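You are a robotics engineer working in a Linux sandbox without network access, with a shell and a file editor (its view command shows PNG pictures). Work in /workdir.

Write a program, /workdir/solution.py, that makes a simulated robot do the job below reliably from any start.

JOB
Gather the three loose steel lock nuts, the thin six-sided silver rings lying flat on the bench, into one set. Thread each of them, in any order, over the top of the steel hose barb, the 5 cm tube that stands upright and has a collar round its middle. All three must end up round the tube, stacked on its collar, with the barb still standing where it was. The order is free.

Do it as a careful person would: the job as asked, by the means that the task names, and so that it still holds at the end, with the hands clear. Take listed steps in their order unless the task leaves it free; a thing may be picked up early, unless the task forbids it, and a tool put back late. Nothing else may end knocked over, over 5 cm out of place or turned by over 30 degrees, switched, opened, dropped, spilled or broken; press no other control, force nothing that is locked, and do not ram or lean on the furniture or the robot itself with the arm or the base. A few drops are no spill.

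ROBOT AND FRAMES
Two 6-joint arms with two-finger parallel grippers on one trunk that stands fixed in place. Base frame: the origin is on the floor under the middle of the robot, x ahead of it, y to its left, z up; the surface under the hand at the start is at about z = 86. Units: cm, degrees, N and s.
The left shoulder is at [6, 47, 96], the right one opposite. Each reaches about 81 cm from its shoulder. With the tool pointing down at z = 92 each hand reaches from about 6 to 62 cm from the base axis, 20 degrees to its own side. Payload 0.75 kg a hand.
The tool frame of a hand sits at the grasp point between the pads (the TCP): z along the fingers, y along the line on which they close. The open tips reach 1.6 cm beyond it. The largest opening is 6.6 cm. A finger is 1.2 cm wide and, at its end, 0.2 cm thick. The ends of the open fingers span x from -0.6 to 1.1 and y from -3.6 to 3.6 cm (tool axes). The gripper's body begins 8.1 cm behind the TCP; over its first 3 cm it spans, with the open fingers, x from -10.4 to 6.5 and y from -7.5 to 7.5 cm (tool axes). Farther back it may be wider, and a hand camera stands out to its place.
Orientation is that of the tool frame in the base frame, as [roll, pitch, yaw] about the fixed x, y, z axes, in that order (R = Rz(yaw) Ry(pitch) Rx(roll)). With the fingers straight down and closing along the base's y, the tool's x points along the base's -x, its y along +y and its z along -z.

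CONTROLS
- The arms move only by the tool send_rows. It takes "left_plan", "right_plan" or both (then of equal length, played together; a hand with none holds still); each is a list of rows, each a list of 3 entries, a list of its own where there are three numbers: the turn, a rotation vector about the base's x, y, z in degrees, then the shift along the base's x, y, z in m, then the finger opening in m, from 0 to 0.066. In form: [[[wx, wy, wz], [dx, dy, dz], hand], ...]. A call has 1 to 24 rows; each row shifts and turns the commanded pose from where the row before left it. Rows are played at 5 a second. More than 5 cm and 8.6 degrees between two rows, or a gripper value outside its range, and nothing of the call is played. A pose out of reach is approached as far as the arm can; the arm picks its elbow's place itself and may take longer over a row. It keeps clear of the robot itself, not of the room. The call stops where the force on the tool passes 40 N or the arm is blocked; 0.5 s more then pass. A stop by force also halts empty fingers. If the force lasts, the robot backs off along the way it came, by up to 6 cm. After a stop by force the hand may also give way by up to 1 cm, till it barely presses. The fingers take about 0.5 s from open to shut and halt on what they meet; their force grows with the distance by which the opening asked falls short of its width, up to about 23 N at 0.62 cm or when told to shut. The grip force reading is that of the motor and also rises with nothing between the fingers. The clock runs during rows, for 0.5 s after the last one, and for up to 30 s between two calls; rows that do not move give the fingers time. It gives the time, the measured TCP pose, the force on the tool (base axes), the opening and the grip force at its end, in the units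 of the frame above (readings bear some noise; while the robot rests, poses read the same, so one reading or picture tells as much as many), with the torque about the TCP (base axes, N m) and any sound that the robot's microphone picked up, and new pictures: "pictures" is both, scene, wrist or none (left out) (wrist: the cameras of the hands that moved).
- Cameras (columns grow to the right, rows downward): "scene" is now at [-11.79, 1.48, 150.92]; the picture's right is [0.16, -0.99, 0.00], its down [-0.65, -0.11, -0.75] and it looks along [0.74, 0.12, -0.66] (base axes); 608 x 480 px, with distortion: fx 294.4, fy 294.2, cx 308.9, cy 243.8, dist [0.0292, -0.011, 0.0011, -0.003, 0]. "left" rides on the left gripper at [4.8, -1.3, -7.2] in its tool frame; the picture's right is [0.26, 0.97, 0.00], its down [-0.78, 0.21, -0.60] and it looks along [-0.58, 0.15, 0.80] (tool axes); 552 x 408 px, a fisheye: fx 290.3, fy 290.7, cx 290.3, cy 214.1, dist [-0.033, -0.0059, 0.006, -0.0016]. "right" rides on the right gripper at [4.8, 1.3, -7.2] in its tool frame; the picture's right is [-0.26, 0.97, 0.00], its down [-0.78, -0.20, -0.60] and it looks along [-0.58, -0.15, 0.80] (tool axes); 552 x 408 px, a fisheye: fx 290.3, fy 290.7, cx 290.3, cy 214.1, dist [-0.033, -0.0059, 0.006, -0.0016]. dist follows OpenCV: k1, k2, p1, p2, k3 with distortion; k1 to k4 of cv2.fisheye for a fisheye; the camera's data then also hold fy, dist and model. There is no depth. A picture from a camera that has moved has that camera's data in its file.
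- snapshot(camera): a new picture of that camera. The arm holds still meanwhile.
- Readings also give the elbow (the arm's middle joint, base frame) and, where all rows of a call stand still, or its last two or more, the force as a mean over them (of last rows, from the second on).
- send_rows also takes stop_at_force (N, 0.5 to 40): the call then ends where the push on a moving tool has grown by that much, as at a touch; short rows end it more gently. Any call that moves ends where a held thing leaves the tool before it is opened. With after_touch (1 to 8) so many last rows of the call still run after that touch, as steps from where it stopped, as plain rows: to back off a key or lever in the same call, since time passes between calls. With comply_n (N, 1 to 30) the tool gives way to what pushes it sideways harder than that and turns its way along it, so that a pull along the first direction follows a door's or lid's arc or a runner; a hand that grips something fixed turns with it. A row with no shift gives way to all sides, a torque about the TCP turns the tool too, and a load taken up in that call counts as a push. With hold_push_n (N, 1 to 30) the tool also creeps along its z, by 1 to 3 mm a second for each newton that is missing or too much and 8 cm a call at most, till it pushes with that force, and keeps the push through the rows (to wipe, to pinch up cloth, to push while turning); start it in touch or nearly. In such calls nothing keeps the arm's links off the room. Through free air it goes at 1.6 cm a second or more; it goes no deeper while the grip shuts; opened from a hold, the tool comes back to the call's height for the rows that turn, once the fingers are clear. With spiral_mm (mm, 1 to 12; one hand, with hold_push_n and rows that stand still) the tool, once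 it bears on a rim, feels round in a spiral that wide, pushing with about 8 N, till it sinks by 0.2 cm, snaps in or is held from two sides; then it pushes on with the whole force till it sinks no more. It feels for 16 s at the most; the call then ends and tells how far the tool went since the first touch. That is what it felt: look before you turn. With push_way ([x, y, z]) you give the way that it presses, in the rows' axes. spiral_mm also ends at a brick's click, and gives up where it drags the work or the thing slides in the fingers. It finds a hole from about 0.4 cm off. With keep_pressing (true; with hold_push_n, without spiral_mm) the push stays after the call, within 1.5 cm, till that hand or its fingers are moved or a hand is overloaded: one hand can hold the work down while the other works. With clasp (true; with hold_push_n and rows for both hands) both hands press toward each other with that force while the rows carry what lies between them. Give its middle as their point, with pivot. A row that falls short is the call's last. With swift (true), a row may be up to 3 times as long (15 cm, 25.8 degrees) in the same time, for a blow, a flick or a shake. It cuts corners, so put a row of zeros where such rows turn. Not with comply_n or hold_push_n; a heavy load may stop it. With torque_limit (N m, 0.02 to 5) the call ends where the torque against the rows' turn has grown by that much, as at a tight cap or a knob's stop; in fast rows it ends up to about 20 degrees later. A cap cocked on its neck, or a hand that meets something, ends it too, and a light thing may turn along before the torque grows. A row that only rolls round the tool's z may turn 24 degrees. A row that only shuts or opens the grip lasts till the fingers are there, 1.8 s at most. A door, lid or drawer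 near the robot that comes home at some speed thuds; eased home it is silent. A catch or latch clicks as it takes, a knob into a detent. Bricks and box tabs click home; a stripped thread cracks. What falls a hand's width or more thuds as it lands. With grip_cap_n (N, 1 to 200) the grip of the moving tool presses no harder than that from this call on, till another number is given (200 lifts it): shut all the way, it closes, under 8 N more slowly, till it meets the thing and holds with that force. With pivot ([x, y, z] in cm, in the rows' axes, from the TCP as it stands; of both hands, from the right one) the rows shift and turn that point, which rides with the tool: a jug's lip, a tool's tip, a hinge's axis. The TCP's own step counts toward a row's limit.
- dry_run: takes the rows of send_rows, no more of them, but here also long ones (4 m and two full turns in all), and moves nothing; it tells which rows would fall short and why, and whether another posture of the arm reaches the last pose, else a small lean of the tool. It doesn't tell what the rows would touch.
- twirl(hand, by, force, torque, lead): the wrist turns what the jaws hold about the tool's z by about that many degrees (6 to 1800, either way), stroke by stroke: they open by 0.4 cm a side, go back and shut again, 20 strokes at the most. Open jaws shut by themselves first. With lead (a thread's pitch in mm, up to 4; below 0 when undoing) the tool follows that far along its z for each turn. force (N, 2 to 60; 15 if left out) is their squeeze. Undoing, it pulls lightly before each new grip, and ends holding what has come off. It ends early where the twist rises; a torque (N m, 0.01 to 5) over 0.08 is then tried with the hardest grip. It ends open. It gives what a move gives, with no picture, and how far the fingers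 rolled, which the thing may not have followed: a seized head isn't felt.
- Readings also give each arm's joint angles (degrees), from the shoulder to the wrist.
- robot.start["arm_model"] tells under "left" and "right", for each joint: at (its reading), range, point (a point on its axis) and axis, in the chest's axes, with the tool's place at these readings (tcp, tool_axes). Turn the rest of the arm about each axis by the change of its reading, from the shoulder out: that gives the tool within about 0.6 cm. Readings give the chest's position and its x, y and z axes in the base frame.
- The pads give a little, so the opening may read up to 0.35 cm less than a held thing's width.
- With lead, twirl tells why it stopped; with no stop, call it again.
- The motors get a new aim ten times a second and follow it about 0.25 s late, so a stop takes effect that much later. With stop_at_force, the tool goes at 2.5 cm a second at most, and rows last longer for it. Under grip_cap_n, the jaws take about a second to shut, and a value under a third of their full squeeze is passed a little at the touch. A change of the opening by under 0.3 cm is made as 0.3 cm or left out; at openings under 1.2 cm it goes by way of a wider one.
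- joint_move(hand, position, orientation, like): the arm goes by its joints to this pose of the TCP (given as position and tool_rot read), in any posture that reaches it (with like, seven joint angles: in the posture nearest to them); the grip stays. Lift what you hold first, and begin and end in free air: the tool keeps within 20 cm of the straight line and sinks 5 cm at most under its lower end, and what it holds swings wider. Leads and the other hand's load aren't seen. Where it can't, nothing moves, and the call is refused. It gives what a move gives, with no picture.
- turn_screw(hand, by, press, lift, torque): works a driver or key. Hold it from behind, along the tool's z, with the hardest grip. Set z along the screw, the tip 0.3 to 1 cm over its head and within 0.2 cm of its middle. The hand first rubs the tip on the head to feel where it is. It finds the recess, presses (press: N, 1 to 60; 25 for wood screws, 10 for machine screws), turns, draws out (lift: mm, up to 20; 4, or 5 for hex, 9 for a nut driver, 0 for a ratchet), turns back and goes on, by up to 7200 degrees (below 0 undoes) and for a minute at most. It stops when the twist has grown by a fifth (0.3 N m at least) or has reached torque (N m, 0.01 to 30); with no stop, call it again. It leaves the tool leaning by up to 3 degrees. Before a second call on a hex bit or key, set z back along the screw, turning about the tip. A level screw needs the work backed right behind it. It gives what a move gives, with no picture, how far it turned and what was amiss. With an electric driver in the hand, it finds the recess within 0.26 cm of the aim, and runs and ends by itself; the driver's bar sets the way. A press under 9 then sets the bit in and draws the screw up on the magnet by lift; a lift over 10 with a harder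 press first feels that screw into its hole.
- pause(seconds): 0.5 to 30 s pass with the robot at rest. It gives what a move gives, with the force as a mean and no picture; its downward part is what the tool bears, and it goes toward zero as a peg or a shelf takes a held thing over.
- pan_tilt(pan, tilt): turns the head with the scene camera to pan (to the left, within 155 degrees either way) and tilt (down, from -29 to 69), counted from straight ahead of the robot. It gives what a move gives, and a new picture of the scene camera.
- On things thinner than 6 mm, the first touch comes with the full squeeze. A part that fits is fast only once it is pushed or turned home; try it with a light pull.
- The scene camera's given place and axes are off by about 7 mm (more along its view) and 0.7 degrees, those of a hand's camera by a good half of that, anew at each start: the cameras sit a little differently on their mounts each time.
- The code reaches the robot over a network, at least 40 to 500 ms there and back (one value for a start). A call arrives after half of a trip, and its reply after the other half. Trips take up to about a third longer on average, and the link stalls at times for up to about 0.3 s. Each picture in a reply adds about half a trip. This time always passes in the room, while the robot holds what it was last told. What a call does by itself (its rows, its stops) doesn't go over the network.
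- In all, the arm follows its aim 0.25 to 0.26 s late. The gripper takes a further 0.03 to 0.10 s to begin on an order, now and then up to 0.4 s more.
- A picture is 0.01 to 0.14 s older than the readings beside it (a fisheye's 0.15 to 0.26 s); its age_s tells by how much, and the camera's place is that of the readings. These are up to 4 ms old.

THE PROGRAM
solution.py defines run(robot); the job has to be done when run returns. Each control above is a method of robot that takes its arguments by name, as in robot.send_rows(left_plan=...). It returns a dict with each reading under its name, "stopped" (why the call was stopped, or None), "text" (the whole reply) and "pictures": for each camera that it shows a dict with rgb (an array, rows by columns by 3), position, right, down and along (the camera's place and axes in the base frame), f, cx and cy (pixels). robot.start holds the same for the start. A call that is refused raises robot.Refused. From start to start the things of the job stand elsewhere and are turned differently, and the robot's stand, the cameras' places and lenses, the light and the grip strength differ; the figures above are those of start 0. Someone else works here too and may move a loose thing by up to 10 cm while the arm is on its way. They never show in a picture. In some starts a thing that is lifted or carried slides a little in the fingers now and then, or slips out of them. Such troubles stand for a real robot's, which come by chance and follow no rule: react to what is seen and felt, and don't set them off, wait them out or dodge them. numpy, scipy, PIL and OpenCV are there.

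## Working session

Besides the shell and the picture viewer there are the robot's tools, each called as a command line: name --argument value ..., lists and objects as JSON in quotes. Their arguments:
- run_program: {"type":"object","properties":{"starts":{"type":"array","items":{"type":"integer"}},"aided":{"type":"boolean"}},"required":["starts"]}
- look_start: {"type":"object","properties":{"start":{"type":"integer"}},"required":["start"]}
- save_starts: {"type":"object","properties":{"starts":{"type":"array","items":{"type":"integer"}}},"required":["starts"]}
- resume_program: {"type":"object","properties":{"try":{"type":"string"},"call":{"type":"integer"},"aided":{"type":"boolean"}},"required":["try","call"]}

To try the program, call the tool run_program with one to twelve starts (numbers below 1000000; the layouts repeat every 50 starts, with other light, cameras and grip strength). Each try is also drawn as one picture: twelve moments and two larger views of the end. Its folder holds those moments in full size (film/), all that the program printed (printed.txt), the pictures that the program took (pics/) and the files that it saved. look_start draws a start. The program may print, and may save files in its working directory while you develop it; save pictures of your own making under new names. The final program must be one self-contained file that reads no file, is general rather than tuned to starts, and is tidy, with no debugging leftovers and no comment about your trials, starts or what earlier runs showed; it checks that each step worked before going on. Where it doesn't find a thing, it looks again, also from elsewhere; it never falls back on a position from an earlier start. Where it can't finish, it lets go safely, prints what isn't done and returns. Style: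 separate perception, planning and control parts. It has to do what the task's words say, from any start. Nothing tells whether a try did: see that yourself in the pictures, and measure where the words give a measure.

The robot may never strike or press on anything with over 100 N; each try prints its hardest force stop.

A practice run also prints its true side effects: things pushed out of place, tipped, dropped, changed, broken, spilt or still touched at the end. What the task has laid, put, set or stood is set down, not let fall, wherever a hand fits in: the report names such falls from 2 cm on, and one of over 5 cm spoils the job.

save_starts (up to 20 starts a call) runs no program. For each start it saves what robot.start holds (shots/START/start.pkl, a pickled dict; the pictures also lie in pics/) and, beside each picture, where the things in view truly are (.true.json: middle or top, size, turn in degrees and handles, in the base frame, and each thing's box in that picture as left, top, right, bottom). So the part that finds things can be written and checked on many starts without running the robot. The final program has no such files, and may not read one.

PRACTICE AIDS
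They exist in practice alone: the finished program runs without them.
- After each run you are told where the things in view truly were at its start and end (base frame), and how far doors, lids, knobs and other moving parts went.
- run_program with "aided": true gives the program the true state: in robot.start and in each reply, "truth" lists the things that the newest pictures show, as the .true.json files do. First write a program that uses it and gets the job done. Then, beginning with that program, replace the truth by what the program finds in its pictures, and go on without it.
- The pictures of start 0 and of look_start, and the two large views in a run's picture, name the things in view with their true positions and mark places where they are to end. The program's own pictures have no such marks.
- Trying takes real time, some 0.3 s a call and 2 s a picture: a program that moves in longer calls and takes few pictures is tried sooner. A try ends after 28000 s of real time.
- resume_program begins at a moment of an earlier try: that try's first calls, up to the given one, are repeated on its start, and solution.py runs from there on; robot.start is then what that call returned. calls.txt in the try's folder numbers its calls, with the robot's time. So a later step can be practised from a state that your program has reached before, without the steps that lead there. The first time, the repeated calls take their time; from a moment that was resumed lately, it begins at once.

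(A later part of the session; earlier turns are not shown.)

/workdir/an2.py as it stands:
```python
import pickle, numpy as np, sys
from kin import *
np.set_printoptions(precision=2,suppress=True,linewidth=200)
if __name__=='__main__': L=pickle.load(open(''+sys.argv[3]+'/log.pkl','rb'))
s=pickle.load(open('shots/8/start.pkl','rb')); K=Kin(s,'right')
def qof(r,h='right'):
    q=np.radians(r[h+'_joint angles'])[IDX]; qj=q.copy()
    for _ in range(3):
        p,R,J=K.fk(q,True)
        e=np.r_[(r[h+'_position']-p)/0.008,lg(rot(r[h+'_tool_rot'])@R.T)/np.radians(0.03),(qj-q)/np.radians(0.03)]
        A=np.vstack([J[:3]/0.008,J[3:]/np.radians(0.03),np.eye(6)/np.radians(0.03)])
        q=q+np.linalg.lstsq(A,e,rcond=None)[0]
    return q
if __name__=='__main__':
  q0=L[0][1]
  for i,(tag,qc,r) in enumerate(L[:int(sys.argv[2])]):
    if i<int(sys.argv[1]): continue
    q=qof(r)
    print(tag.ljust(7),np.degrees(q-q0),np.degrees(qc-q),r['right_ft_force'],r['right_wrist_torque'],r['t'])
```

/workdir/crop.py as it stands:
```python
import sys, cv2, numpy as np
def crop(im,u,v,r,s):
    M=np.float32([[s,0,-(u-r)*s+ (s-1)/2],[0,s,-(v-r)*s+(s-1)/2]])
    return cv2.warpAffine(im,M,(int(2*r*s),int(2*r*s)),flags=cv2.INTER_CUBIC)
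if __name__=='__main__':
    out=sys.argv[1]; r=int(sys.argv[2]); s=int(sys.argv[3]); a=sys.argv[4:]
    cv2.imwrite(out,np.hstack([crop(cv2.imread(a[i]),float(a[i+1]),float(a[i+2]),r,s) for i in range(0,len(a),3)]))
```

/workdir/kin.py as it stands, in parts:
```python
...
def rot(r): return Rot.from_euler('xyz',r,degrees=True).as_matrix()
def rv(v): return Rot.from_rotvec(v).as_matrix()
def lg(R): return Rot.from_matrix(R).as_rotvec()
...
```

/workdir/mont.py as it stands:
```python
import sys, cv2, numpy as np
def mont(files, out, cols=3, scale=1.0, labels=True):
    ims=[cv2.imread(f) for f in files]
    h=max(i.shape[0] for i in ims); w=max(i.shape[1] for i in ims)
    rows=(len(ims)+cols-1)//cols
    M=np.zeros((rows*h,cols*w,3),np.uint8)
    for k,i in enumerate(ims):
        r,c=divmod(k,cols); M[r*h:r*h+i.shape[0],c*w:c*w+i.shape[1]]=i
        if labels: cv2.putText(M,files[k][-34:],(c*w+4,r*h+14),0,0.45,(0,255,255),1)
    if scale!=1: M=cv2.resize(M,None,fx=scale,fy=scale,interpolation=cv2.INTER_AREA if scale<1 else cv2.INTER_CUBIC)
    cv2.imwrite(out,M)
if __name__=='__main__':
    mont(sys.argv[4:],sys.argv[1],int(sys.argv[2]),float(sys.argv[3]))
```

```bash
cd /workdir; python3 an2.py 0 140 runs/005_start8 | awk '{print}' | sed -E 's/\] \[[^]]*\] \[/] [/' | cut -c1-100
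```

```text
jm      [-0.11 -0.15  1.36  0.09 -0.53 -0.25] [-12.7, -17.9, -7.4] [0.27, -0.09, 0.02] 1.1
pause   [-0.06  0.16  0.81  0.04 -0.19 -0.17] [-11.2, -15.1, -4.8] [0.24, -0.14, 0.02] 3.8
tiny    [-0.05  0.2   0.75  0.04 -0.17 -0.17] [-10.2, -15.5, -4.6] [0.27, -0.08, 0.03] 4.7
tiny    [-0.05  0.2   0.73  0.03 -0.17 -0.21] [-9.2, -13.1, -4.5] [0.23, -0.09, 0.0] 5.5
tiny    [-0.04  0.21  0.72  0.04 -0.18 -0.21] [-9.7, -12.7, -4.1] [0.22, -0.1, 0.06] 6.4
tiny    [-0.04  0.23  0.68  0.04 -0.15 -0.21] [-9.5, -11.2, -3.7] [0.21, -0.08, 0.01] 7.3
tiny    [-0.04  0.26  0.64  0.04 -0.14 -0.21] [-8.5, -11.1, -2.4] [0.2, -0.07, 0.02] 8.2
tiny    [-0.04  0.26  0.64  0.04 -0.15 -0.21] [-7.2, -11.0, -2.3] [0.18, -0.07, 0.02] 9.1
tiny    [-0.04  0.27  0.63  0.04 -0.15 -0.21] [-7.8, -10.3, -2.9] [0.18, -0.03, 0.01] 10.0
tiny    [-0.02  0.3   0.59 -0.01 -0.13 -0.2 ] [-7.1, -10.1, -2.3] [0.2, -0.08, 0.02] 10.9
tiny    [-0.02  0.32  0.55 -0.01 -0.09 -0.2 ] [-7.4, -9.2, -2.3] [0.14, -0.07, 0.02] 11.8
tiny    [-0.02  0.32  0.55 -0.01 -0.09 -0.2 ] [-6.7, -8.3, -1.8] [0.17, -0.02, 0.01] 12.7
tiny    [-0.02  0.32  0.55 -0.01 -0.09 -0.2 ] [-5.7, -7.2, -0.3] [0.18, -0.08, 0.05] 13.5
tiny    [-0.02  0.36  0.51 -0.01 -0.09 -0.2 ] [-6.6, -7.8, -1.3] [0.13, -0.04, 0.05] 14.4
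tiny    [-0.02  0.36  0.52 -0.01 -0.09 -0.2 ] [-5.5, -7.3, -1.2] [0.13, -0.03, 0.02] 15.3
tiny    [-0.02  0.37  0.52 -0.01 -0.1  -0.2 ] [-5.3, -7.7, -1.1] [0.12, -0.02, 0.05] 16.2
tiny    [-0.01  0.38  0.51 -0.   -0.1  -0.2 ] [-4.5, -6.9, -0.9] [0.14, -0.03, 0.01] 17.1
small   [-0.01  0.41  0.47 -0.   -0.08 -0.2 ] [-5.7, -6.9, -0.6] [0.09, -0.03, 0.02] 17.9
small   [-0.01  0.41  0.47 -0.   -0.08 -0.2 ] [-4.7, -6.5, -1.0] [0.09, -0.04, 0.0] 18.8
small   [-0.    0.43  0.47 -0.03 -0.06 -0.19] [-0.8, -1.2, 1.2] [0.0, 0.09, 0.02] 19.7
small   [ 0.01  0.42  0.53 -0.03 -0.1  -0.19] [-1.0, -2.4, 1.9] [0.0, 0.08, 0.02] 20.6
small   [ 0.    0.43  0.53 -0.02 -0.11 -0.14] [-5.6, -10.0, -2.2] [0.09, 0.0, 0.01] 21.5
small   [ 0.01  0.48  0.45 -0.02 -0.07 -0.14] [-6.0, -9.1, -2.1] [0.03, -0.01, 0.04] 22.4
small   [ 0.02  0.48  0.45 -0.03 -0.07 -0.18] [-6.2, -9.6, -1.6] [0.09, -0.04, 0.0] 23.2
small   [ 0.04  0.5   0.45 -0.04 -0.08 -0.17] [-5.6, -8.6, -1.3] [0.09, 0.01, 0.05] 24.1
small   [ 0.05  0.5   0.45 -0.04 -0.08 -0.17] [-4.9, -8.0, -0.9] [0.05, -0.01, 0.03] 25.0
small   [ 0.05  0.51  0.44 -0.03 -0.09 -0.16] [-4.9, -7.9, -1.1] [0.03, -0.05, 0.0] 25.9
small   [ 0.05  0.51  0.44 -0.03 -0.09 -0.06] [-9.8, -13.5, -4.4] [0.28, -0.19, 0.0] 26.8
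small   [ 0.06  0.53  0.38 -0.03 -0.06 -0.06] [-8.8, -11.7, -3.9] [0.27, -0.14, 0.03] 27.7
small   [ 0.07  0.55  0.35 -0.04 -0.05 -0.1 ] [-8.1, -11.4, -2.6] [0.24, -0.14, 0.02] 28.6
small   [ 0.08  0.56  0.34 -0.04 -0.05 -0.1 ] [-7.7, -11.1, -3.3] [0.22, -0.14, 0.0] 29.5
small   [ 0.18  0.55  0.35 -0.03 -0.05  0.05] [-2.9, -4.5, 0.7] [-0.06, 0.03, 0.01] 30.4
one     [ 0.27  0.58  0.34 -0.01 -0.27 -0.06] [3.1, 2.7, 3.3] [-0.18, 0.06, -0.04] 31.3
one     [ 0.58  0.58  0.34 -0.04 -0.24 -0.05] [3.7, 4.4, 4.0] [-0.23, 0.06, 0.0] 32.2
one     [ 0.95  0.59  0.34 -0.08 -0.16  0.03] [-4.5, -5.5, -1.2] [0.29, -0.14, 0.02] 33.0
one     [ 1.16  0.6   0.34 -0.03 -0.08  0.04] [-4.5, -7.2, -2.3] [0.27, -0.09, 0.05] 33.9
one     [ 1.4   0.58  0.4  -0.07 -0.14  0.11] [-0.2, -2.4, 1.6] [-0.32, 0.14, -0.05] 34.8
one     [ 1.6   0.6   0.36 -0.07 -0.17  0.11] [-1.6, -3.0, 1.4] [-0.27, 0.13, -0.03] 35.7
one     [ 1.97  0.61  0.34 -0.14  0.1   0.15] [-12.9, -18.0, -7.1] [0.32, -0.14, 0.02] 36.6
one     [ 2.19  0.62  0.28 -0.14  0.13  0.11] [-0.6, -3.3, 1.5] [-0.31, 0.13, -0.04] 37.5
one     [ 2.44  0.59  0.36 -0.15  0.05  0.13] [-1.3, -3.7, 1.5] [-0.23, 0.08, 0.03] 38.4
one     [ 2.65  0.62  0.33 -0.13 -0.    0.09] [-2.2, -3.1, 1.4] [-0.26, 0.13, -0.03] 39.2
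one     [ 2.88  0.61  0.33 -0.12  0.    0.1 ] [-3.2, -5.4, 0.0] [-0.25, 0.11, 0.05] 40.1
one     [ 3.08  0.63  0.36 -0.11 -0.07  0.1 ] [-0.7, -3.7, 1.9] [-0.3, 0.15, -0.05] 41.0
one     [ 3.39  0.63  0.38 -0.15 -0.15  0.1 ] [1.3, 1.7, 3.7] [-0.29, 0.12, 0.03] 41.9
one     [ 3.67  0.63  0.45 -0.12 -0.29  0.14] [4.0, 5.3, 5.0] [-0.23, 0.13, -0.01] 42.7
one     [ 3.86  0.63  0.46 -0.13 -0.29  0.09] [-0.8, -1.5, 1.2] [0.03, -0.05, 0.03] 43.6
one+3   [ 3.97  0.67  0.43 -0.13 -0.29  0.2 ] [1.9, 4.2, 3.0] [-0.15, 0.08, -0.02] 45.1
one+3   [ 3.67  0.67  0.5  -0.15 -0.3  -0.05] [-0.1, 1.4, 2.5] [-0.19, 0.05, -0.04] 46.6
one+3   [ 3.47  0.68  0.52 -0.15 -0.37 -0.05] [-1.8, -1.4, 0.8] [-0.1, 0.05, 0.05] 48.1
one+3   [ 3.16  0.67  0.58 -0.15 -0.35 -0.06] [4.5, 8.4, 5.7] [-0.32, 0.18, -0.05] 49.6
one+3   [ 2.92  0.7   0.56 -0.15 -0.37 -0.08] [-3.7, -5.5, -1.4] [0.15, -0.16, 0.01] 51.0
one+3   [ 2.73  0.7   0.55 -0.12 -0.35 -0.07] [-1.1, -1.7, 0.5] [0.06, -0.05, -0.01] 52.5
one+3   [ 2.45  0.72  0.55 -0.12 -0.36 -0.07] [-1.8, -2.0, 1.3] [0.04, -0.09, 0.01] 54.0
one+3   [ 2.17  0.75  0.53 -0.12 -0.35 -0.11] [-2.0, -1.3, 0.7] [0.03, -0.07, 0.0] 55.5
one+3   [ 1.97  0.76  0.55 -0.11 -0.36 -0.06] [-5.1, -6.2, -2.2] [0.14, -0.14, 0.01] 57.0
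one+3   [ 1.71  0.79  0.46 -0.11 -0.28 -0.09] [-1.7, -1.6, 0.0] [0.07, -0.06, -0.05] 58.5
one+3   [ 1.44  0.82  0.45 -0.12 -0.31 -0.07] [1.8, 2.2, 1.6] [-0.08, -0.03, 0.04] 60.0
one+3   [ 1.2   0.8   0.44 -0.1  -0.23 -0.09] [-7.0, -7.8, -4.3] [0.25, -0.26, -0.05] 61.4
one+3   [ 0.97  0.82  0.43 -0.14 -0.21 -0.05] [-6.0, -7.0, -2.8] [0.09, -0.16, 0.05] 62.9
one+3   [ 0.75  0.84  0.39 -0.15 -0.18 -0.06] [-6.7, -6.7, -2.4] [0.14, -0.19, -0.01] 64.4
one+3   [ 0.4   0.86  0.34 -0.1  -0.15 -0.09] [-2.4, -3.0, -0.2] [0.06, -0.12, 0.02] 65.9
five    [ 0.39  0.87  0.33 -0.11 -0.15  0.  ] [-6.2, -10.1, -3.8] [0.17, -0.22, 0.04] 67.6
five    [ 0.6   0.89  0.33 -0.05 -0.17  0.01] [-4.5, -5.5, -2.7] [0.05, -0.14, -0.01] 69.3
five    [ 0.83  0.92  0.27 -0.06 -0.14  0.02] [-3.6, -6.4, -1.9] [0.1, -0.18, 0.03] 70.9
five    [ 1.03  0.91  0.22 -0.06 -0.09 -0.07] [-10.8, -14.4, -5.5] [0.22, -0.25, -0.02] 72.6
five    [ 1.31  0.92  0.16 -0.05 -0.05  0.01] [-10.2, -14.2, -6.5] [0.2, -0.23, 0.03] 74.3
five    [ 1.56  0.95  0.08 -0.03  0.01 -0.01] [-7.1, -10.9, -2.8] [-0.02, -0.05, 0.0] 76.0
five    [ 1.81  0.96  0.02 -0.05  0.05  0.01] [-6.6, -11.0, -2.5] [-0.06, -0.05, 0.05] 77.6
five    [ 1.99  0.97 -0.03 -0.02  0.06 -0.19] [-7.9, -12.7, -4.4] [0.06, -0.13, 0.0] 79.3
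five    [ 2.28  0.96 -0.05 -0.05  0.04 -0.05] [-2.7, -4.2, -0.7] [-0.09, -0.02, 0.04] 81.0
five    [ 2.56  0.97 -0.06 -0.06  0.03 -0.06] [-1.0, -2.9, 1.3] [-0.15, 0.05, 0.01] 82.7
five    [ 2.86  0.99 -0.04 -0.06  0.02  0.04] [1.5, 2.2, 2.6] [-0.23, 0.13, 0.03] 84.3
five    [ 3.06  1.    0.06 -0.02 -0.06 -0.06] [5.1, 7.0, 3.9] [-0.16, 0.08, -0.03] 86.0
five    [ 3.25  0.99  0.13 -0.06 -0.07 -0.06] [6.2, 8.7, 4.8] [-0.26, 0.12, 0.07] 87.7
five    [ 3.56  1.01  0.15 -0.05 -0.08 -0.06] [2.0, 3.2, 1.8] [0.1, -0.11, 0.02] 89.3
five    [ 3.87  0.98  0.24 -0.05 -0.1   0.04] [4.2, 5.2, 1.9] [-0.01, -0.01, 0.01] 91.0
one     [ 3.86  0.99  0.25 -0.01 -0.08  0.04] [0.8, 2.9, 2.3] [-0.02, -0.05, 0.01] 91.9
still   [ 3.86  1.    0.25 -0.01 -0.09  0.04] [0.5, 0.9, 1.6] [0.04, -0.06, -0.02] 93.0
pause   [ 3.86  1.01  0.26 -0.04 -0.06  0.04] [1.4, 3.6, 1.9] [-0.03, -0.01, 0.0] 94.1
one     [ 3.66  1.    0.26 -0.05 -0.06 -0.16] [3.1, 4.5, 2.6] [-0.09, 0.06, -0.04] 95.0
still   [ 3.63  0.99  0.31 -0.04 -0.09 -0.18] [3.6, 4.8, 1.9] [-0.05, 0.03, -0.04] 95.9
pause   [ 3.62  0.99  0.33 -0.04 -0.09 -0.18] [2.3, 4.5, 1.7] [-0.07, 0.05, -0.03] 97.1
one     [ 3.38  0.99  0.34 -0.05 -0.09 -0.2 ] [-0.8, -0.1, -1.4] [0.18, -0.16, 0.05] 97.9
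still   [ 3.37  0.99  0.35 -0.04 -0.09 -0.16] [-1.6, 0.7, 0.0] [0.15, -0.15, 0.01] 98.8
pause   [ 3.36  1.    0.35 -0.05 -0.1  -0.16] [-0.3, 0.7, 0.8] [0.13, -0.12, 0.01] 100.0
one     [ 3.1   1.    0.36 -0.01 -0.07 -0.19] [0.2, 1.2, 1.2] [0.07, -0.08, 0.0] 100.9
still   [ 3.1   1.    0.37 -0.03 -0.04 -0.19] [0.1, 1.1, 0.8] [0.08, -0.11, 0.0] 101.8
pause   [ 3.1   1.02  0.36 -0.04 -0.05 -0.19] [0.3, 1.2, 0.6] [0.06, -0.12, 0.0] 102.9
one     [ 2.92  1.03  0.35 -0.03 -0.   -0.18] [-7.8, -11.2, -4.4] [0.24, -0.24, 0.02] 103.8
still   [ 2.92  1.03  0.34 -0.03 -0.   -0.18] [-7.9, -9.0, -4.4] [0.27, -0.22, 0.02] 104.7
pause   [ 2.91  1.06  0.26 -0.03  0.05 -0.19] [-5.9, -9.7, -4.0] [0.24, -0.19, 0.07] 105.8
one     [ 2.65  1.05  0.23 -0.03  0.17 -0.17] [-9.4, -14.1, -5.4] [0.26, -0.25, -0.03] 106.7
still   [ 2.65  1.05  0.18 -0.04  0.16 -0.17] [-7.4, -9.6, -4.9] [0.18, -0.16, -0.04] 107.6
pause   [ 2.63  1.05  0.16 -0.03  0.16 -0.18] [-7.0, -9.7, -3.2] [0.19, -0.16, -0.04] 108.7
one     [ 2.26  1.07  0.16  0.16  0.04 -0.17] [2.0, 3.1, 1.5] [-0.33, 0.15, 0.02] 109.6
still   [ 2.26  1.08  0.16  0.16  0.04 -0.17] [1.5, 2.5, 2.6] [-0.27, 0.13, -0.02] 110.5
pause   [ 2.24  1.08  0.17  0.16  0.03 -0.17] [1.1, 2.2, 2.1] [-0.3, 0.12, 0.03] 111.7
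one     [ 1.98  1.08  0.15  0.15 -0.08 -0.3 ] [7.3, 12.0, 6.1] [-0.34, 0.15, -0.01] 112.6
still   [ 1.98  1.05  0.24  0.15 -0.16 -0.31] [6.2, 10.1, 4.9] [-0.29, 0.11, -0.04] 113.4
pause   [ 1.97  1.07  0.26  0.15 -0.12 -0.31] [5.8, 10.0, 4.0] [-0.29, 0.13, -0.04] 114.8
sh five [ 1.97  1.11  0.31  0.15 -0.19 -0.31] [0.0, 1.4, 0.8] [0.05, -0.07, -0.02] 116.5
sh five [ 1.97  1.07  0.35  0.08  0.05 -0.31] [-4.1, -5.6, -0.5] [0.06, 0.02, 0.01] 118.2
sh five [ 1.97  1.1   0.35  0.08  0.03 -0.31] [-0.3, -0.1, 2.9] [-0.23, 0.3, -0.05] 119.9
sh five [ 1.98  1.38  0.5   0.06  0.19 -0.26] [-13.7, -18.9, -6.7] [0.23, -0.2, 0.0] 121.5
sh five [ 1.99  1.42  0.51  0.09 -0.11 -0.25] [0.7, 2.4, 4.6] [-0.33, 0.17, 0.01] 123.2
sh five [ 1.96  1.88  0.26  0.08  0.34 -0.27] [-11.1, -15.7, -4.5] [0.12, -0.08, 0.02] 124.9
sh five [ 1.96  1.9   0.24  0.07  0.21 -0.27] [-1.6, -1.5, 3.4] [-0.25, 0.15, -0.01] 126.6
sh five [ 1.96  2.15  0.26  0.08  0.03 -0.27] [-5.7, -8.1, 0.2] [0.25, -0.21, -0.01] 128.3
sh five [ 1.97  2.19  0.3   0.05  0.02 -0.27] [0.7, 2.3, 5.5] [-0.29, 0.17, 0.01] 130.0
sh five [ 1.95  2.6   0.48  0.04  0.02 -0.29] [-9.8, -11.6, -2.4] [0.24, -0.21, -0.01] 131.7
sh five [ 1.93  2.65  0.48  0.07 -0.02 -0.3 ] [-1.3, -1.3, 3.6] [-0.27, 0.18, -0.05] 133.3
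sh five [ 1.96  3.2   0.44  0.06  0.32 -0.29] [-12.4, -18.2, -4.4] [0.25, -0.23, -0.01] 135.0
sh five [ 1.95  3.2   0.45  0.09  0.24 -0.3 ] [-5.4, -5.7, 2.2] [-0.3, 0.17, 0.04] 136.7
sh five [ 1.96  3.7   0.45  0.06  0.33 -0.3 ] [-13.4, -18.9, -5.1] [0.25, -0.2, 0.03] 138.4
sh five [ 1.95  3.77  0.35  0.05  0.35 -0.31] [-3.8, -5.5, 1.9] [-0.31, 0.15, -0.01] 140.1
stopf   [ 2.05  3.77  0.35  0.07  0.35 -0.26] [-5.5, -8.0, 1.0] [-0.25, 0.14, 0.03] 141.0
stopf   [2.3  3.79 0.36 0.04 0.25 0.02] [-2.3, -4.3, 2.5] [-0.26, 0.09, 0.06] 141.8
stopf   [ 2.63  3.79  0.38 -0.02  0.26  0.03] [-6.5, -11.5, -0.7] [0.2, -0.02, 0.07] 142.7
stopf   [ 2.88  3.8   0.38 -0.01  0.25  0.11] [0.4, -1.7, 2.6] [-0.02, 0.1, 0.02] 143.6
stopf   [ 2.96  3.79  0.43  0.16  0.31 -0.01] [-6.5, -10.6, -1.4] [0.23, -0.24, 0.01] 144.5
stopf   [ 3.15  3.9   0.39  0.15  0.26 -0.01] [2.1, 1.7, 4.6] [-0.25, 0.14, 0.0] 145.4
stopf   [ 3.44  3.9   0.44  0.14  0.03 -0.02] [0.0, -1.4, 2.4] [-0.02, 0.02, 0.03] 146.3
stopf   [3.78 3.9  0.46 0.03 0.04 0.01] [-2.8, -5.7, 0.9] [0.24, -0.07, -0.03] 147.1
stopf   [4.09 3.9  0.48 0.04 0.05 0.12] [-3.4, -5.3, 0.8] [0.19, -0.03, 0.04] 148.0
stopf   [ 4.22  3.91  0.47  0.18  0.32 -0.08] [-8.6, -12.5, -1.5] [0.18, -0.22, -0.01] 148.9
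stopf   [ 4.52  3.93  0.45  0.17  0.13 -0.08] [1.9, 2.9, 4.6] [-0.24, 0.17, 0.0] 149.8
stopf   [ 4.74  3.93  0.47  0.16  0.13 -0.07] [-3.4, -5.1, 0.9] [-0.15, 0.1, 0.01] 150.7
stopf   [ 5.07  3.93  0.48  0.09  0.23 -0.05] [-9.8, -16.7, -3.3] [0.33, -0.11, 0.03] 151.5
stopf   [5.33 3.94 0.43 0.08 0.24 0.03] [-6.9, -13.2, -2.6] [0.22, -0.06, 0.03] 152.4
stopf   [5.57 3.95 0.44 0.04 0.04 0.1 ] [2.3, 1.6, 3.1] [-0.29, 0.19, -0.03] 153.3
```

```bash
cd /workdir; cat kin.py > solution.py; cat >> solution.py <<'E'
import pickle
LOG=[]
def run(robot):
    S={'r':robot.start}
    cmd={h:[np.array(robot.start[h+'_position']),rot(robot.start[h+'_tool_rot'])] for h in('left','right')}
    def log(tag,r):
        S['r']=r; LOG.append((tag,r)); print(tag,r['right_position'],r['right_tool_rot'],r['left_position'],r['stopped'])
    def move(h,p,R,w,pic=True,tag=''):
        p0,R0=cmd[h]; d=np.array(p)-p0; v=np.degrees(lg(R@R0.T))
        n=int(max(1,np.ceil(np.linalg.norm(d)/2.5),np.ceil(np.linalg.norm(v)/7)))
        rows=[[list(v/n),list(d/n/100),w]]*n+[[[0,0,0],[0,0,0],w]]*3
        cmd[h]=[np.array(p,float),R]
        log(tag,robot.send_rows(**{h+'_plan':rows},**({'pictures':'wrist'} if pic else {})))
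    D=rot([180,0,180])
    def O(yaw,tilt): return rv(np.radians([0,0,yaw]))@rv(np.radians([0,-tilt,0]))@D
    B=np.array([31.7,-8,91.1]); N=np.array([30.6,-20.1,86.2])
    h='right'
    for dz,yaw,tilt,back in [(9,0,0,0),(6,0,0,0),(3,0,0,0),(1,0,0,0),(-1,0,0,0),(3,20,10,0),(1,40,20,0),(1,50,35,0),(0,50,45,-1),(3,70,20,0),(3,90,0,0),(3,60,-15,0),(6,20,-10,0)]:
        R=O(yaw,tilt); move(h,B+[0,0,dz]-R[:,2]*back,R,0.066,tag='barb')
    move(h,[31,-14,97],D,0.066,tag='mid')
    for dz,yaw,tilt in [(9,0,0),(6,0,0),(4,0,0),(3,10,0),(4,30,10),(4,50,25),(4,30,-15),(8,10,0)]:
        move(h,N+[0,0,dz],O(yaw,tilt),0.066,tag='nut')
    move(h,[33,-6,100],D,0.066,pic=False)
    for w in [0.066,0.05,0.035,0.026,0.018,0.01,0]: move(h,[33,-6,100],D,w,tag='width')
    move(h,[33,-6,100],O(-45,0),0.018,pic=False)
    move('left',[26,12,104],O(-45,30),0.066,tag='look')
    move('left',[27,6,104],O(-60,60),0.066,tag='look')
    move(h,[33,-6,100],O(30,0),0.018,pic=False)
    log('look',robot.snapshot(camera='left'))
    move('left',[27,4,101],O(-60,60),0.066,tag='look')
    log('look',robot.snapshot(camera='scene'))
    pickle.dump(LOG,open('log.pkl','wb'))
E
```

```text
(no output)
```

run_program --starts '[8]' --aided true

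```text
start 8: the program crashed; ended at 72 s after 35 calls; force stops 0; side effects: none; picture: runs/006_start8/film.png
truly, at the start (base frame, cm): steel lock nut middle [39.0, 12.0, 86.2], turned -24.0 degrees; steel hose barb middle [31.7, -8.0, 88.6], turned 158.0 degrees; steel lock nut middle [30.6, -20.1, 86.2], turned 100.0 degrees; steel lock nut middle [30.1, 13.5, 86.2], turned 97.0 degrees; parts scale tare button middle [53.9, 26.0, 87.9], slid to -0.0 (shut 0.0, open 0.2); bronze bush middle [58.3, -4.0, 86.5], turned -90.0 degrees; blue plastic cradle middle [59.4, -6.6, 86.4], turned -113.0 degrees; threaded brass nipple middle [62.1, -7.7, 86.9], turned 178.0 degrees; white flanged bearing middle [60.9, -2.1, 86.4], turned -90.0 degrees; white plastic roller middle [62.4, -4.7, 86.5], turned -68.0 degrees; brass nozzle middle [59.8, -29.1, 87.1], turned 164.0 degrees; green tray for passed parts middle [57.5, -32.5, 87.1], turned -90.0 degrees; brass fork contact middle [62.5, 1.8, 86.6], turned -166.0 degrees; brass nozzle middle [59.8, -32.4, 87.1], turned -42.0 degrees; brass nozzle middle [65.6, -8.4, 86.7], turned -171.0 degrees; nickel pipe union middle [63.8, -0.4, 86.7], turned 173.0 degrees
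truly, at the end (base frame, cm): steel lock nut middle [39.0, 12.0, 86.2], turned -24.0 degrees; steel hose barb middle [31.7, -8.0, 88.6], turned 158.0 degrees; steel lock nut middle [33.8, -15.9, 86.2], turned 110.0 degrees; steel lock nut middle [30.1, 13.5, 86.2], turned 97.0 degrees; bronze bush middle [58.3, -4.0, 86.5], turned -90.0 degrees; blue plastic cradle middle [59.4, -6.6, 86.4], turned -113.0 degrees; white flanged bearing middle [60.9, -2.1, 86.4], turned -90.0 degrees; threaded brass nipple middle [62.1, -7.7, 86.9], turned 178.0 degrees; white plastic roller middle [62.4, -4.7, 86.5], turned -68.0 degrees; brass fork contact middle [62.5, 1.8, 86.6], turned -166.0 degrees; nickel pipe union middle [63.8, -0.4, 86.7], turned 173.0 degrees; threaded nickel sleeve middle [65.3, -4.8, 86.7], turned -174.0 degrees; brass nozzle middle [65.6, -8.4, 86.7], turned -171.0 degrees; brass nozzle middle [59.8, -29.1, 87.1], turned 164.0 degrees; steel cam spindle middle [69.5, -2.7, 87.5], turned 35.0 degrees; green tray for passed parts middle [57.5, -32.5, 87.1], turned -90.0 degrees
truly, parts that move: parts scale tare button slides from 0 (shut) to 2 (open) mm: -0 at the start, -0 to -0 on the way, -0 at the end
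8, 19.8, -110.0] [32.85, 13.23, 101.84] None
barb [31.65, -8.3, 94.43] [178.4, 0.4, -90.4] [32.86, 13.23, 101.85] None
barb [31.48, -8.19, 94.44] [179.0, -15.1, -119.6] [32.87, 13.22, 101.86] None
barb [31.65, -7.99, 95.8] [-179.2, -11.6, -159.8] [32.88, 13.21, 101.87] None
mid [30.95, -13.96, 96.22] [-179.3, -0.8, -179.6] [32.88, 13.2, 101.88] None
nut [30.55, -20.12, 94.76] [-179.6, -0.7, -179.8] [32.89, 13.2, 101.88] None
nut [30.59, -20.08, 93.11] [178.9, 0.6, -179.8] [32.89, 13.19, 101.89] None
nut [30.52, -20.17, 91.12] [178.9, 0.6, -179.8] [32.89, 13.19, 101.89] None
nut [30.6, -20.11, 90.11] [179.2, 0.5, -170.1] [32.9, 13.19, 101.89] None
nut [30.47, -20.27, 89.87] [179.6, 8.6, -150.4] [32.9, 13.19, 101.89] None
nut [30.51, -20.18, 89.98] [178.9, 23.7, -130.2] [32.9, 13.19, 101.89] None
nut [30.37, -20.36, 90.72] [179.1, -14.9, -149.9] [32.9, 13.18, 101.89] None
nut [30.62, -20.19, 93.85] [-179.9, -1.2, -169.7] [32.9, 13.18, 101.89] None
 [32.98, -6.36, 100.21] [179.5, 0.4, -179.8] [32.91, 13.18, 101.89] None
width [32.98, -6.33, 100.23] [179.5, 0.4, -179.8] [32.91, 13.18, 101.89] None
width [33.0, -6.34, 100.22] [179.7, 0.4, -179.8] [32.91, 13.18, 101.89] None
width [32.98, -6.32, 100.23] [179.7, 0.4, -179.8] [32.91, 13.18, 101.89] None
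width [33.0, -6.31, 100.22] [179.9, 0.4, -179.8] [32.91, 13.18, 101.89] None
width [33.02, -6.27, 100.21] [179.8, 0.4, -179.8] [32.91, 13.18, 101.89] None
width [33.03, -6.25, 100.19] [179.8, 0.4, -179.8] [32.91, 13.18, 101.89] None
width [33.02, -6.24, 100.18] [179.8, 0.4, -179.8] [32.91, 13.18, 101.89] None
 [33.02, -6.25, 100.21] [180.0, 0.7, 135.2] [32.91, 13.18, 101.89] None
look [33.01, -6.22, 100.2] [180.0, 0.7, 135.2] [26.07, 11.85, 103.53] None
look [33.01, -6.2, 100.2] [179.9, 0.7, 135.3] [26.94, 6.05, 104.69] None
 [32.93, -6.05, 100.11] [179.6, -0.1, -150.1] [26.94, 6.05, 104.55] None
Traceback (most recent call last):
  File "solution.py", line 57, in run
    log('look',robot.snapshot(camera='left'))
    ~~~^^^^^^^^^^^^^^^^^^^^^^^^^^^^^^^^^^^^^^
  File "solution.py", line 35, in log
    S['r']=r; LOG.append((tag,r)); print(tag,r['right_position'],r['right_tool_rot'],r['left_position'],r['stopped'])
                                             ~^^^^^^^^^^^^^^^^^^
KeyError: 'right_position'
```

```bash
cd /workdir; P=runs/006_start8/pics; ls $P/*.png | xargs -n1 basename | tr '\n' ' '; python3 mont.py v/a.png 5 0.7 $(ls $P/*_right.png | sed -n '2,26p'); python3 mont.py v/b.png 2 1.5 $(ls $P/*_left.png | tail -n 3)
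```

```text
000_left.png 000_right.png 000_scene.png 001_right.png 002_right.png 003_right.png 005_right.png 006_right.png 007_right.png 009_right.png 010_right.png 011_right.png 013_right.png 014_right.png 015_right.png 017_right.png 018_right.png 019_right.png 021_right.png 022_right.png 023_right.png 025_right.png 026_right.png 027_right.png 029_right.png 031_right.png 033_right.png 034_right.png 035_right.png 037_right.png 038_right.png 039_right.png 042_left.png 044_left.png 047_left.png 
```

View /workdir/v/a.png

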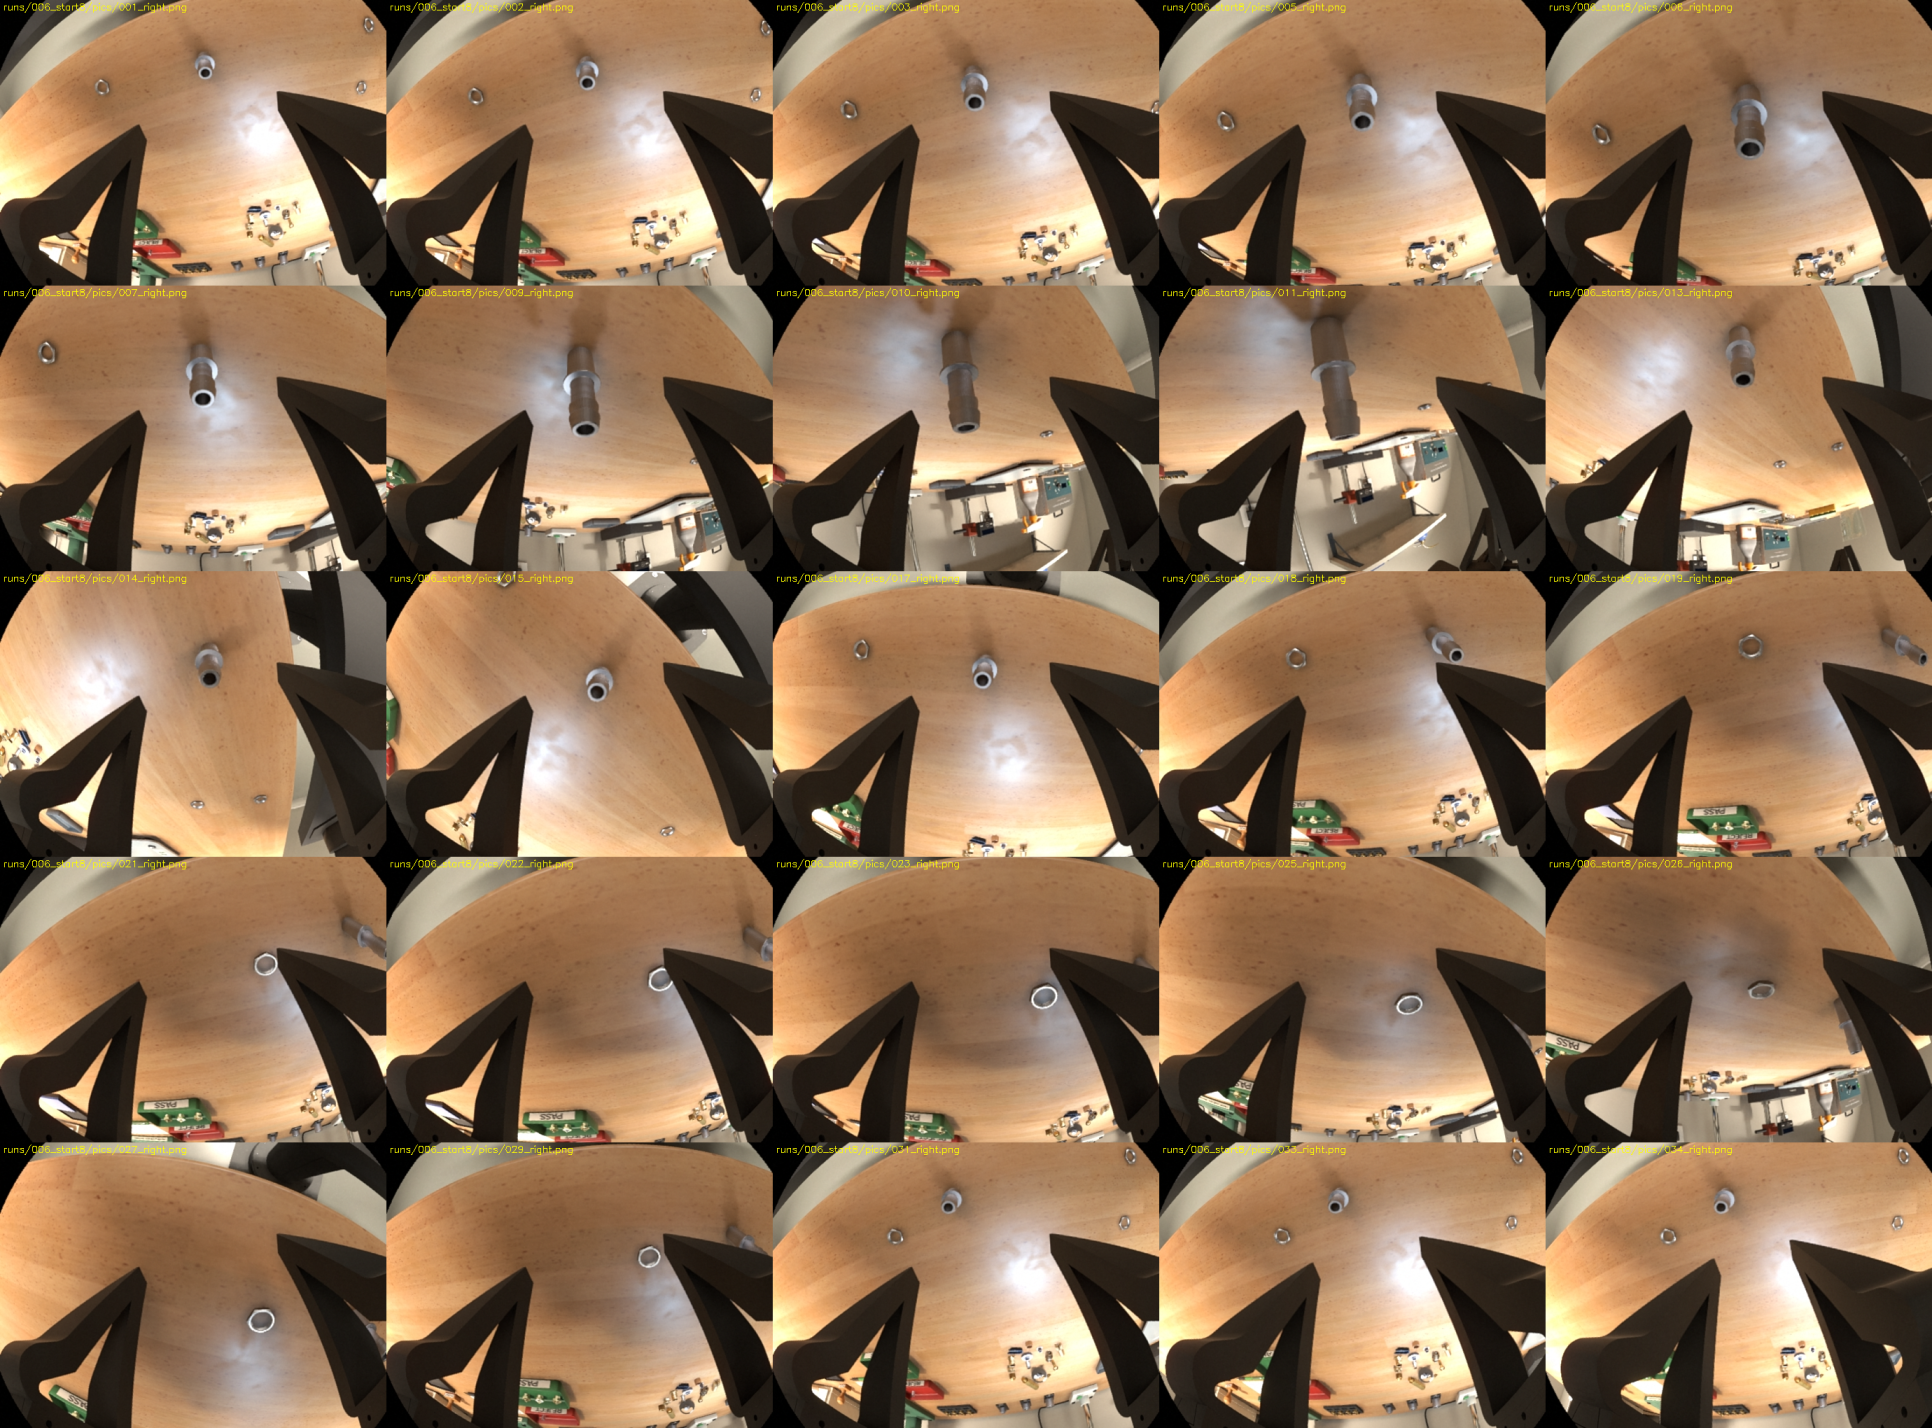

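View /workdir/v/b.png

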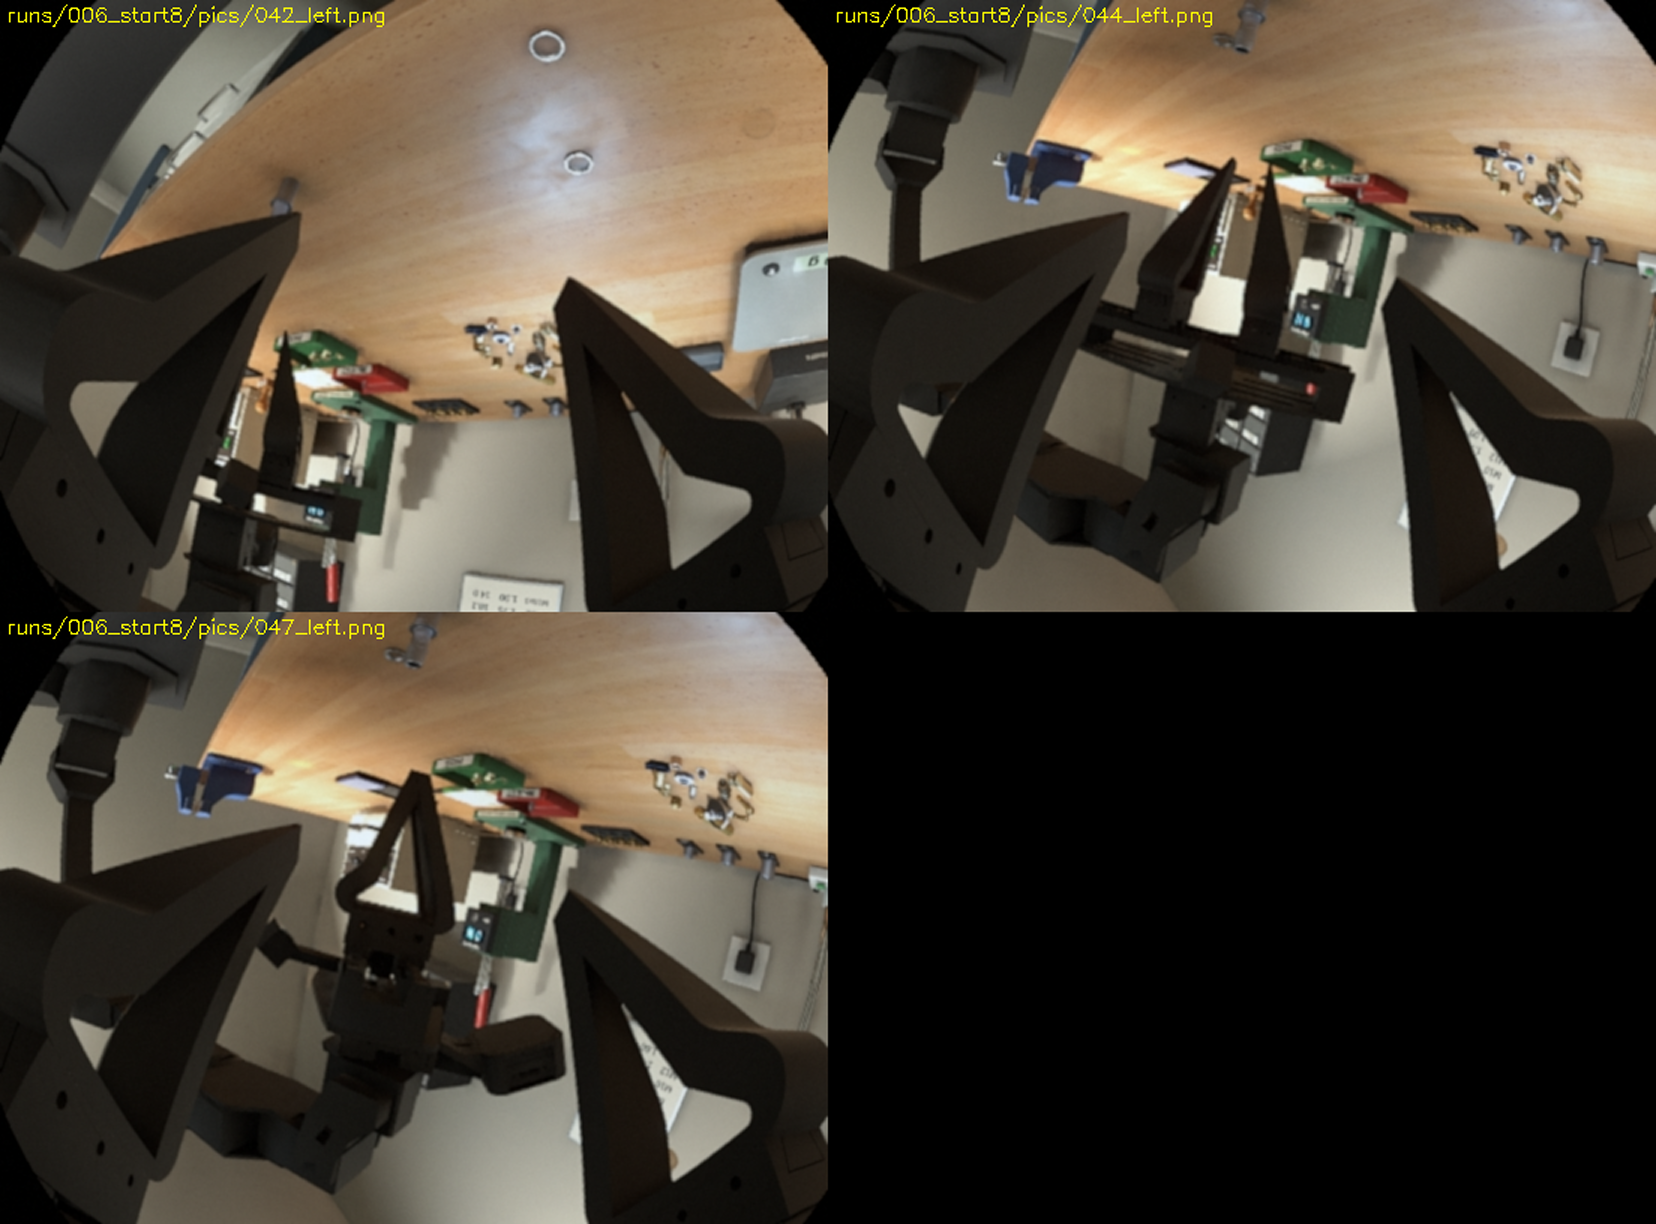

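```bash
cd /workdir; P=runs/006_start8/pics; python3 crop.py v/a1.png 100 4 $P/011_right.png 255 130 $P/009_right.png 282 150; python3 crop.py v/a2.png 50 8 $P/037_right.png 290 160 $P/039_right.png 290 160; python3 crop.py v/a3.png 50 8 $P/047_left.png 275 150 $P/044_left.png 280 150;  python3 -c "
import cv2,numpy as np
cv2.imwrite('v/a.png',np.vstack([cv2.imread('v/a1.png'),(255*(cv2.imread('v/a2.png')/255.)**.5).astype(np.uint8)]))"
```

```text
(no output)
```

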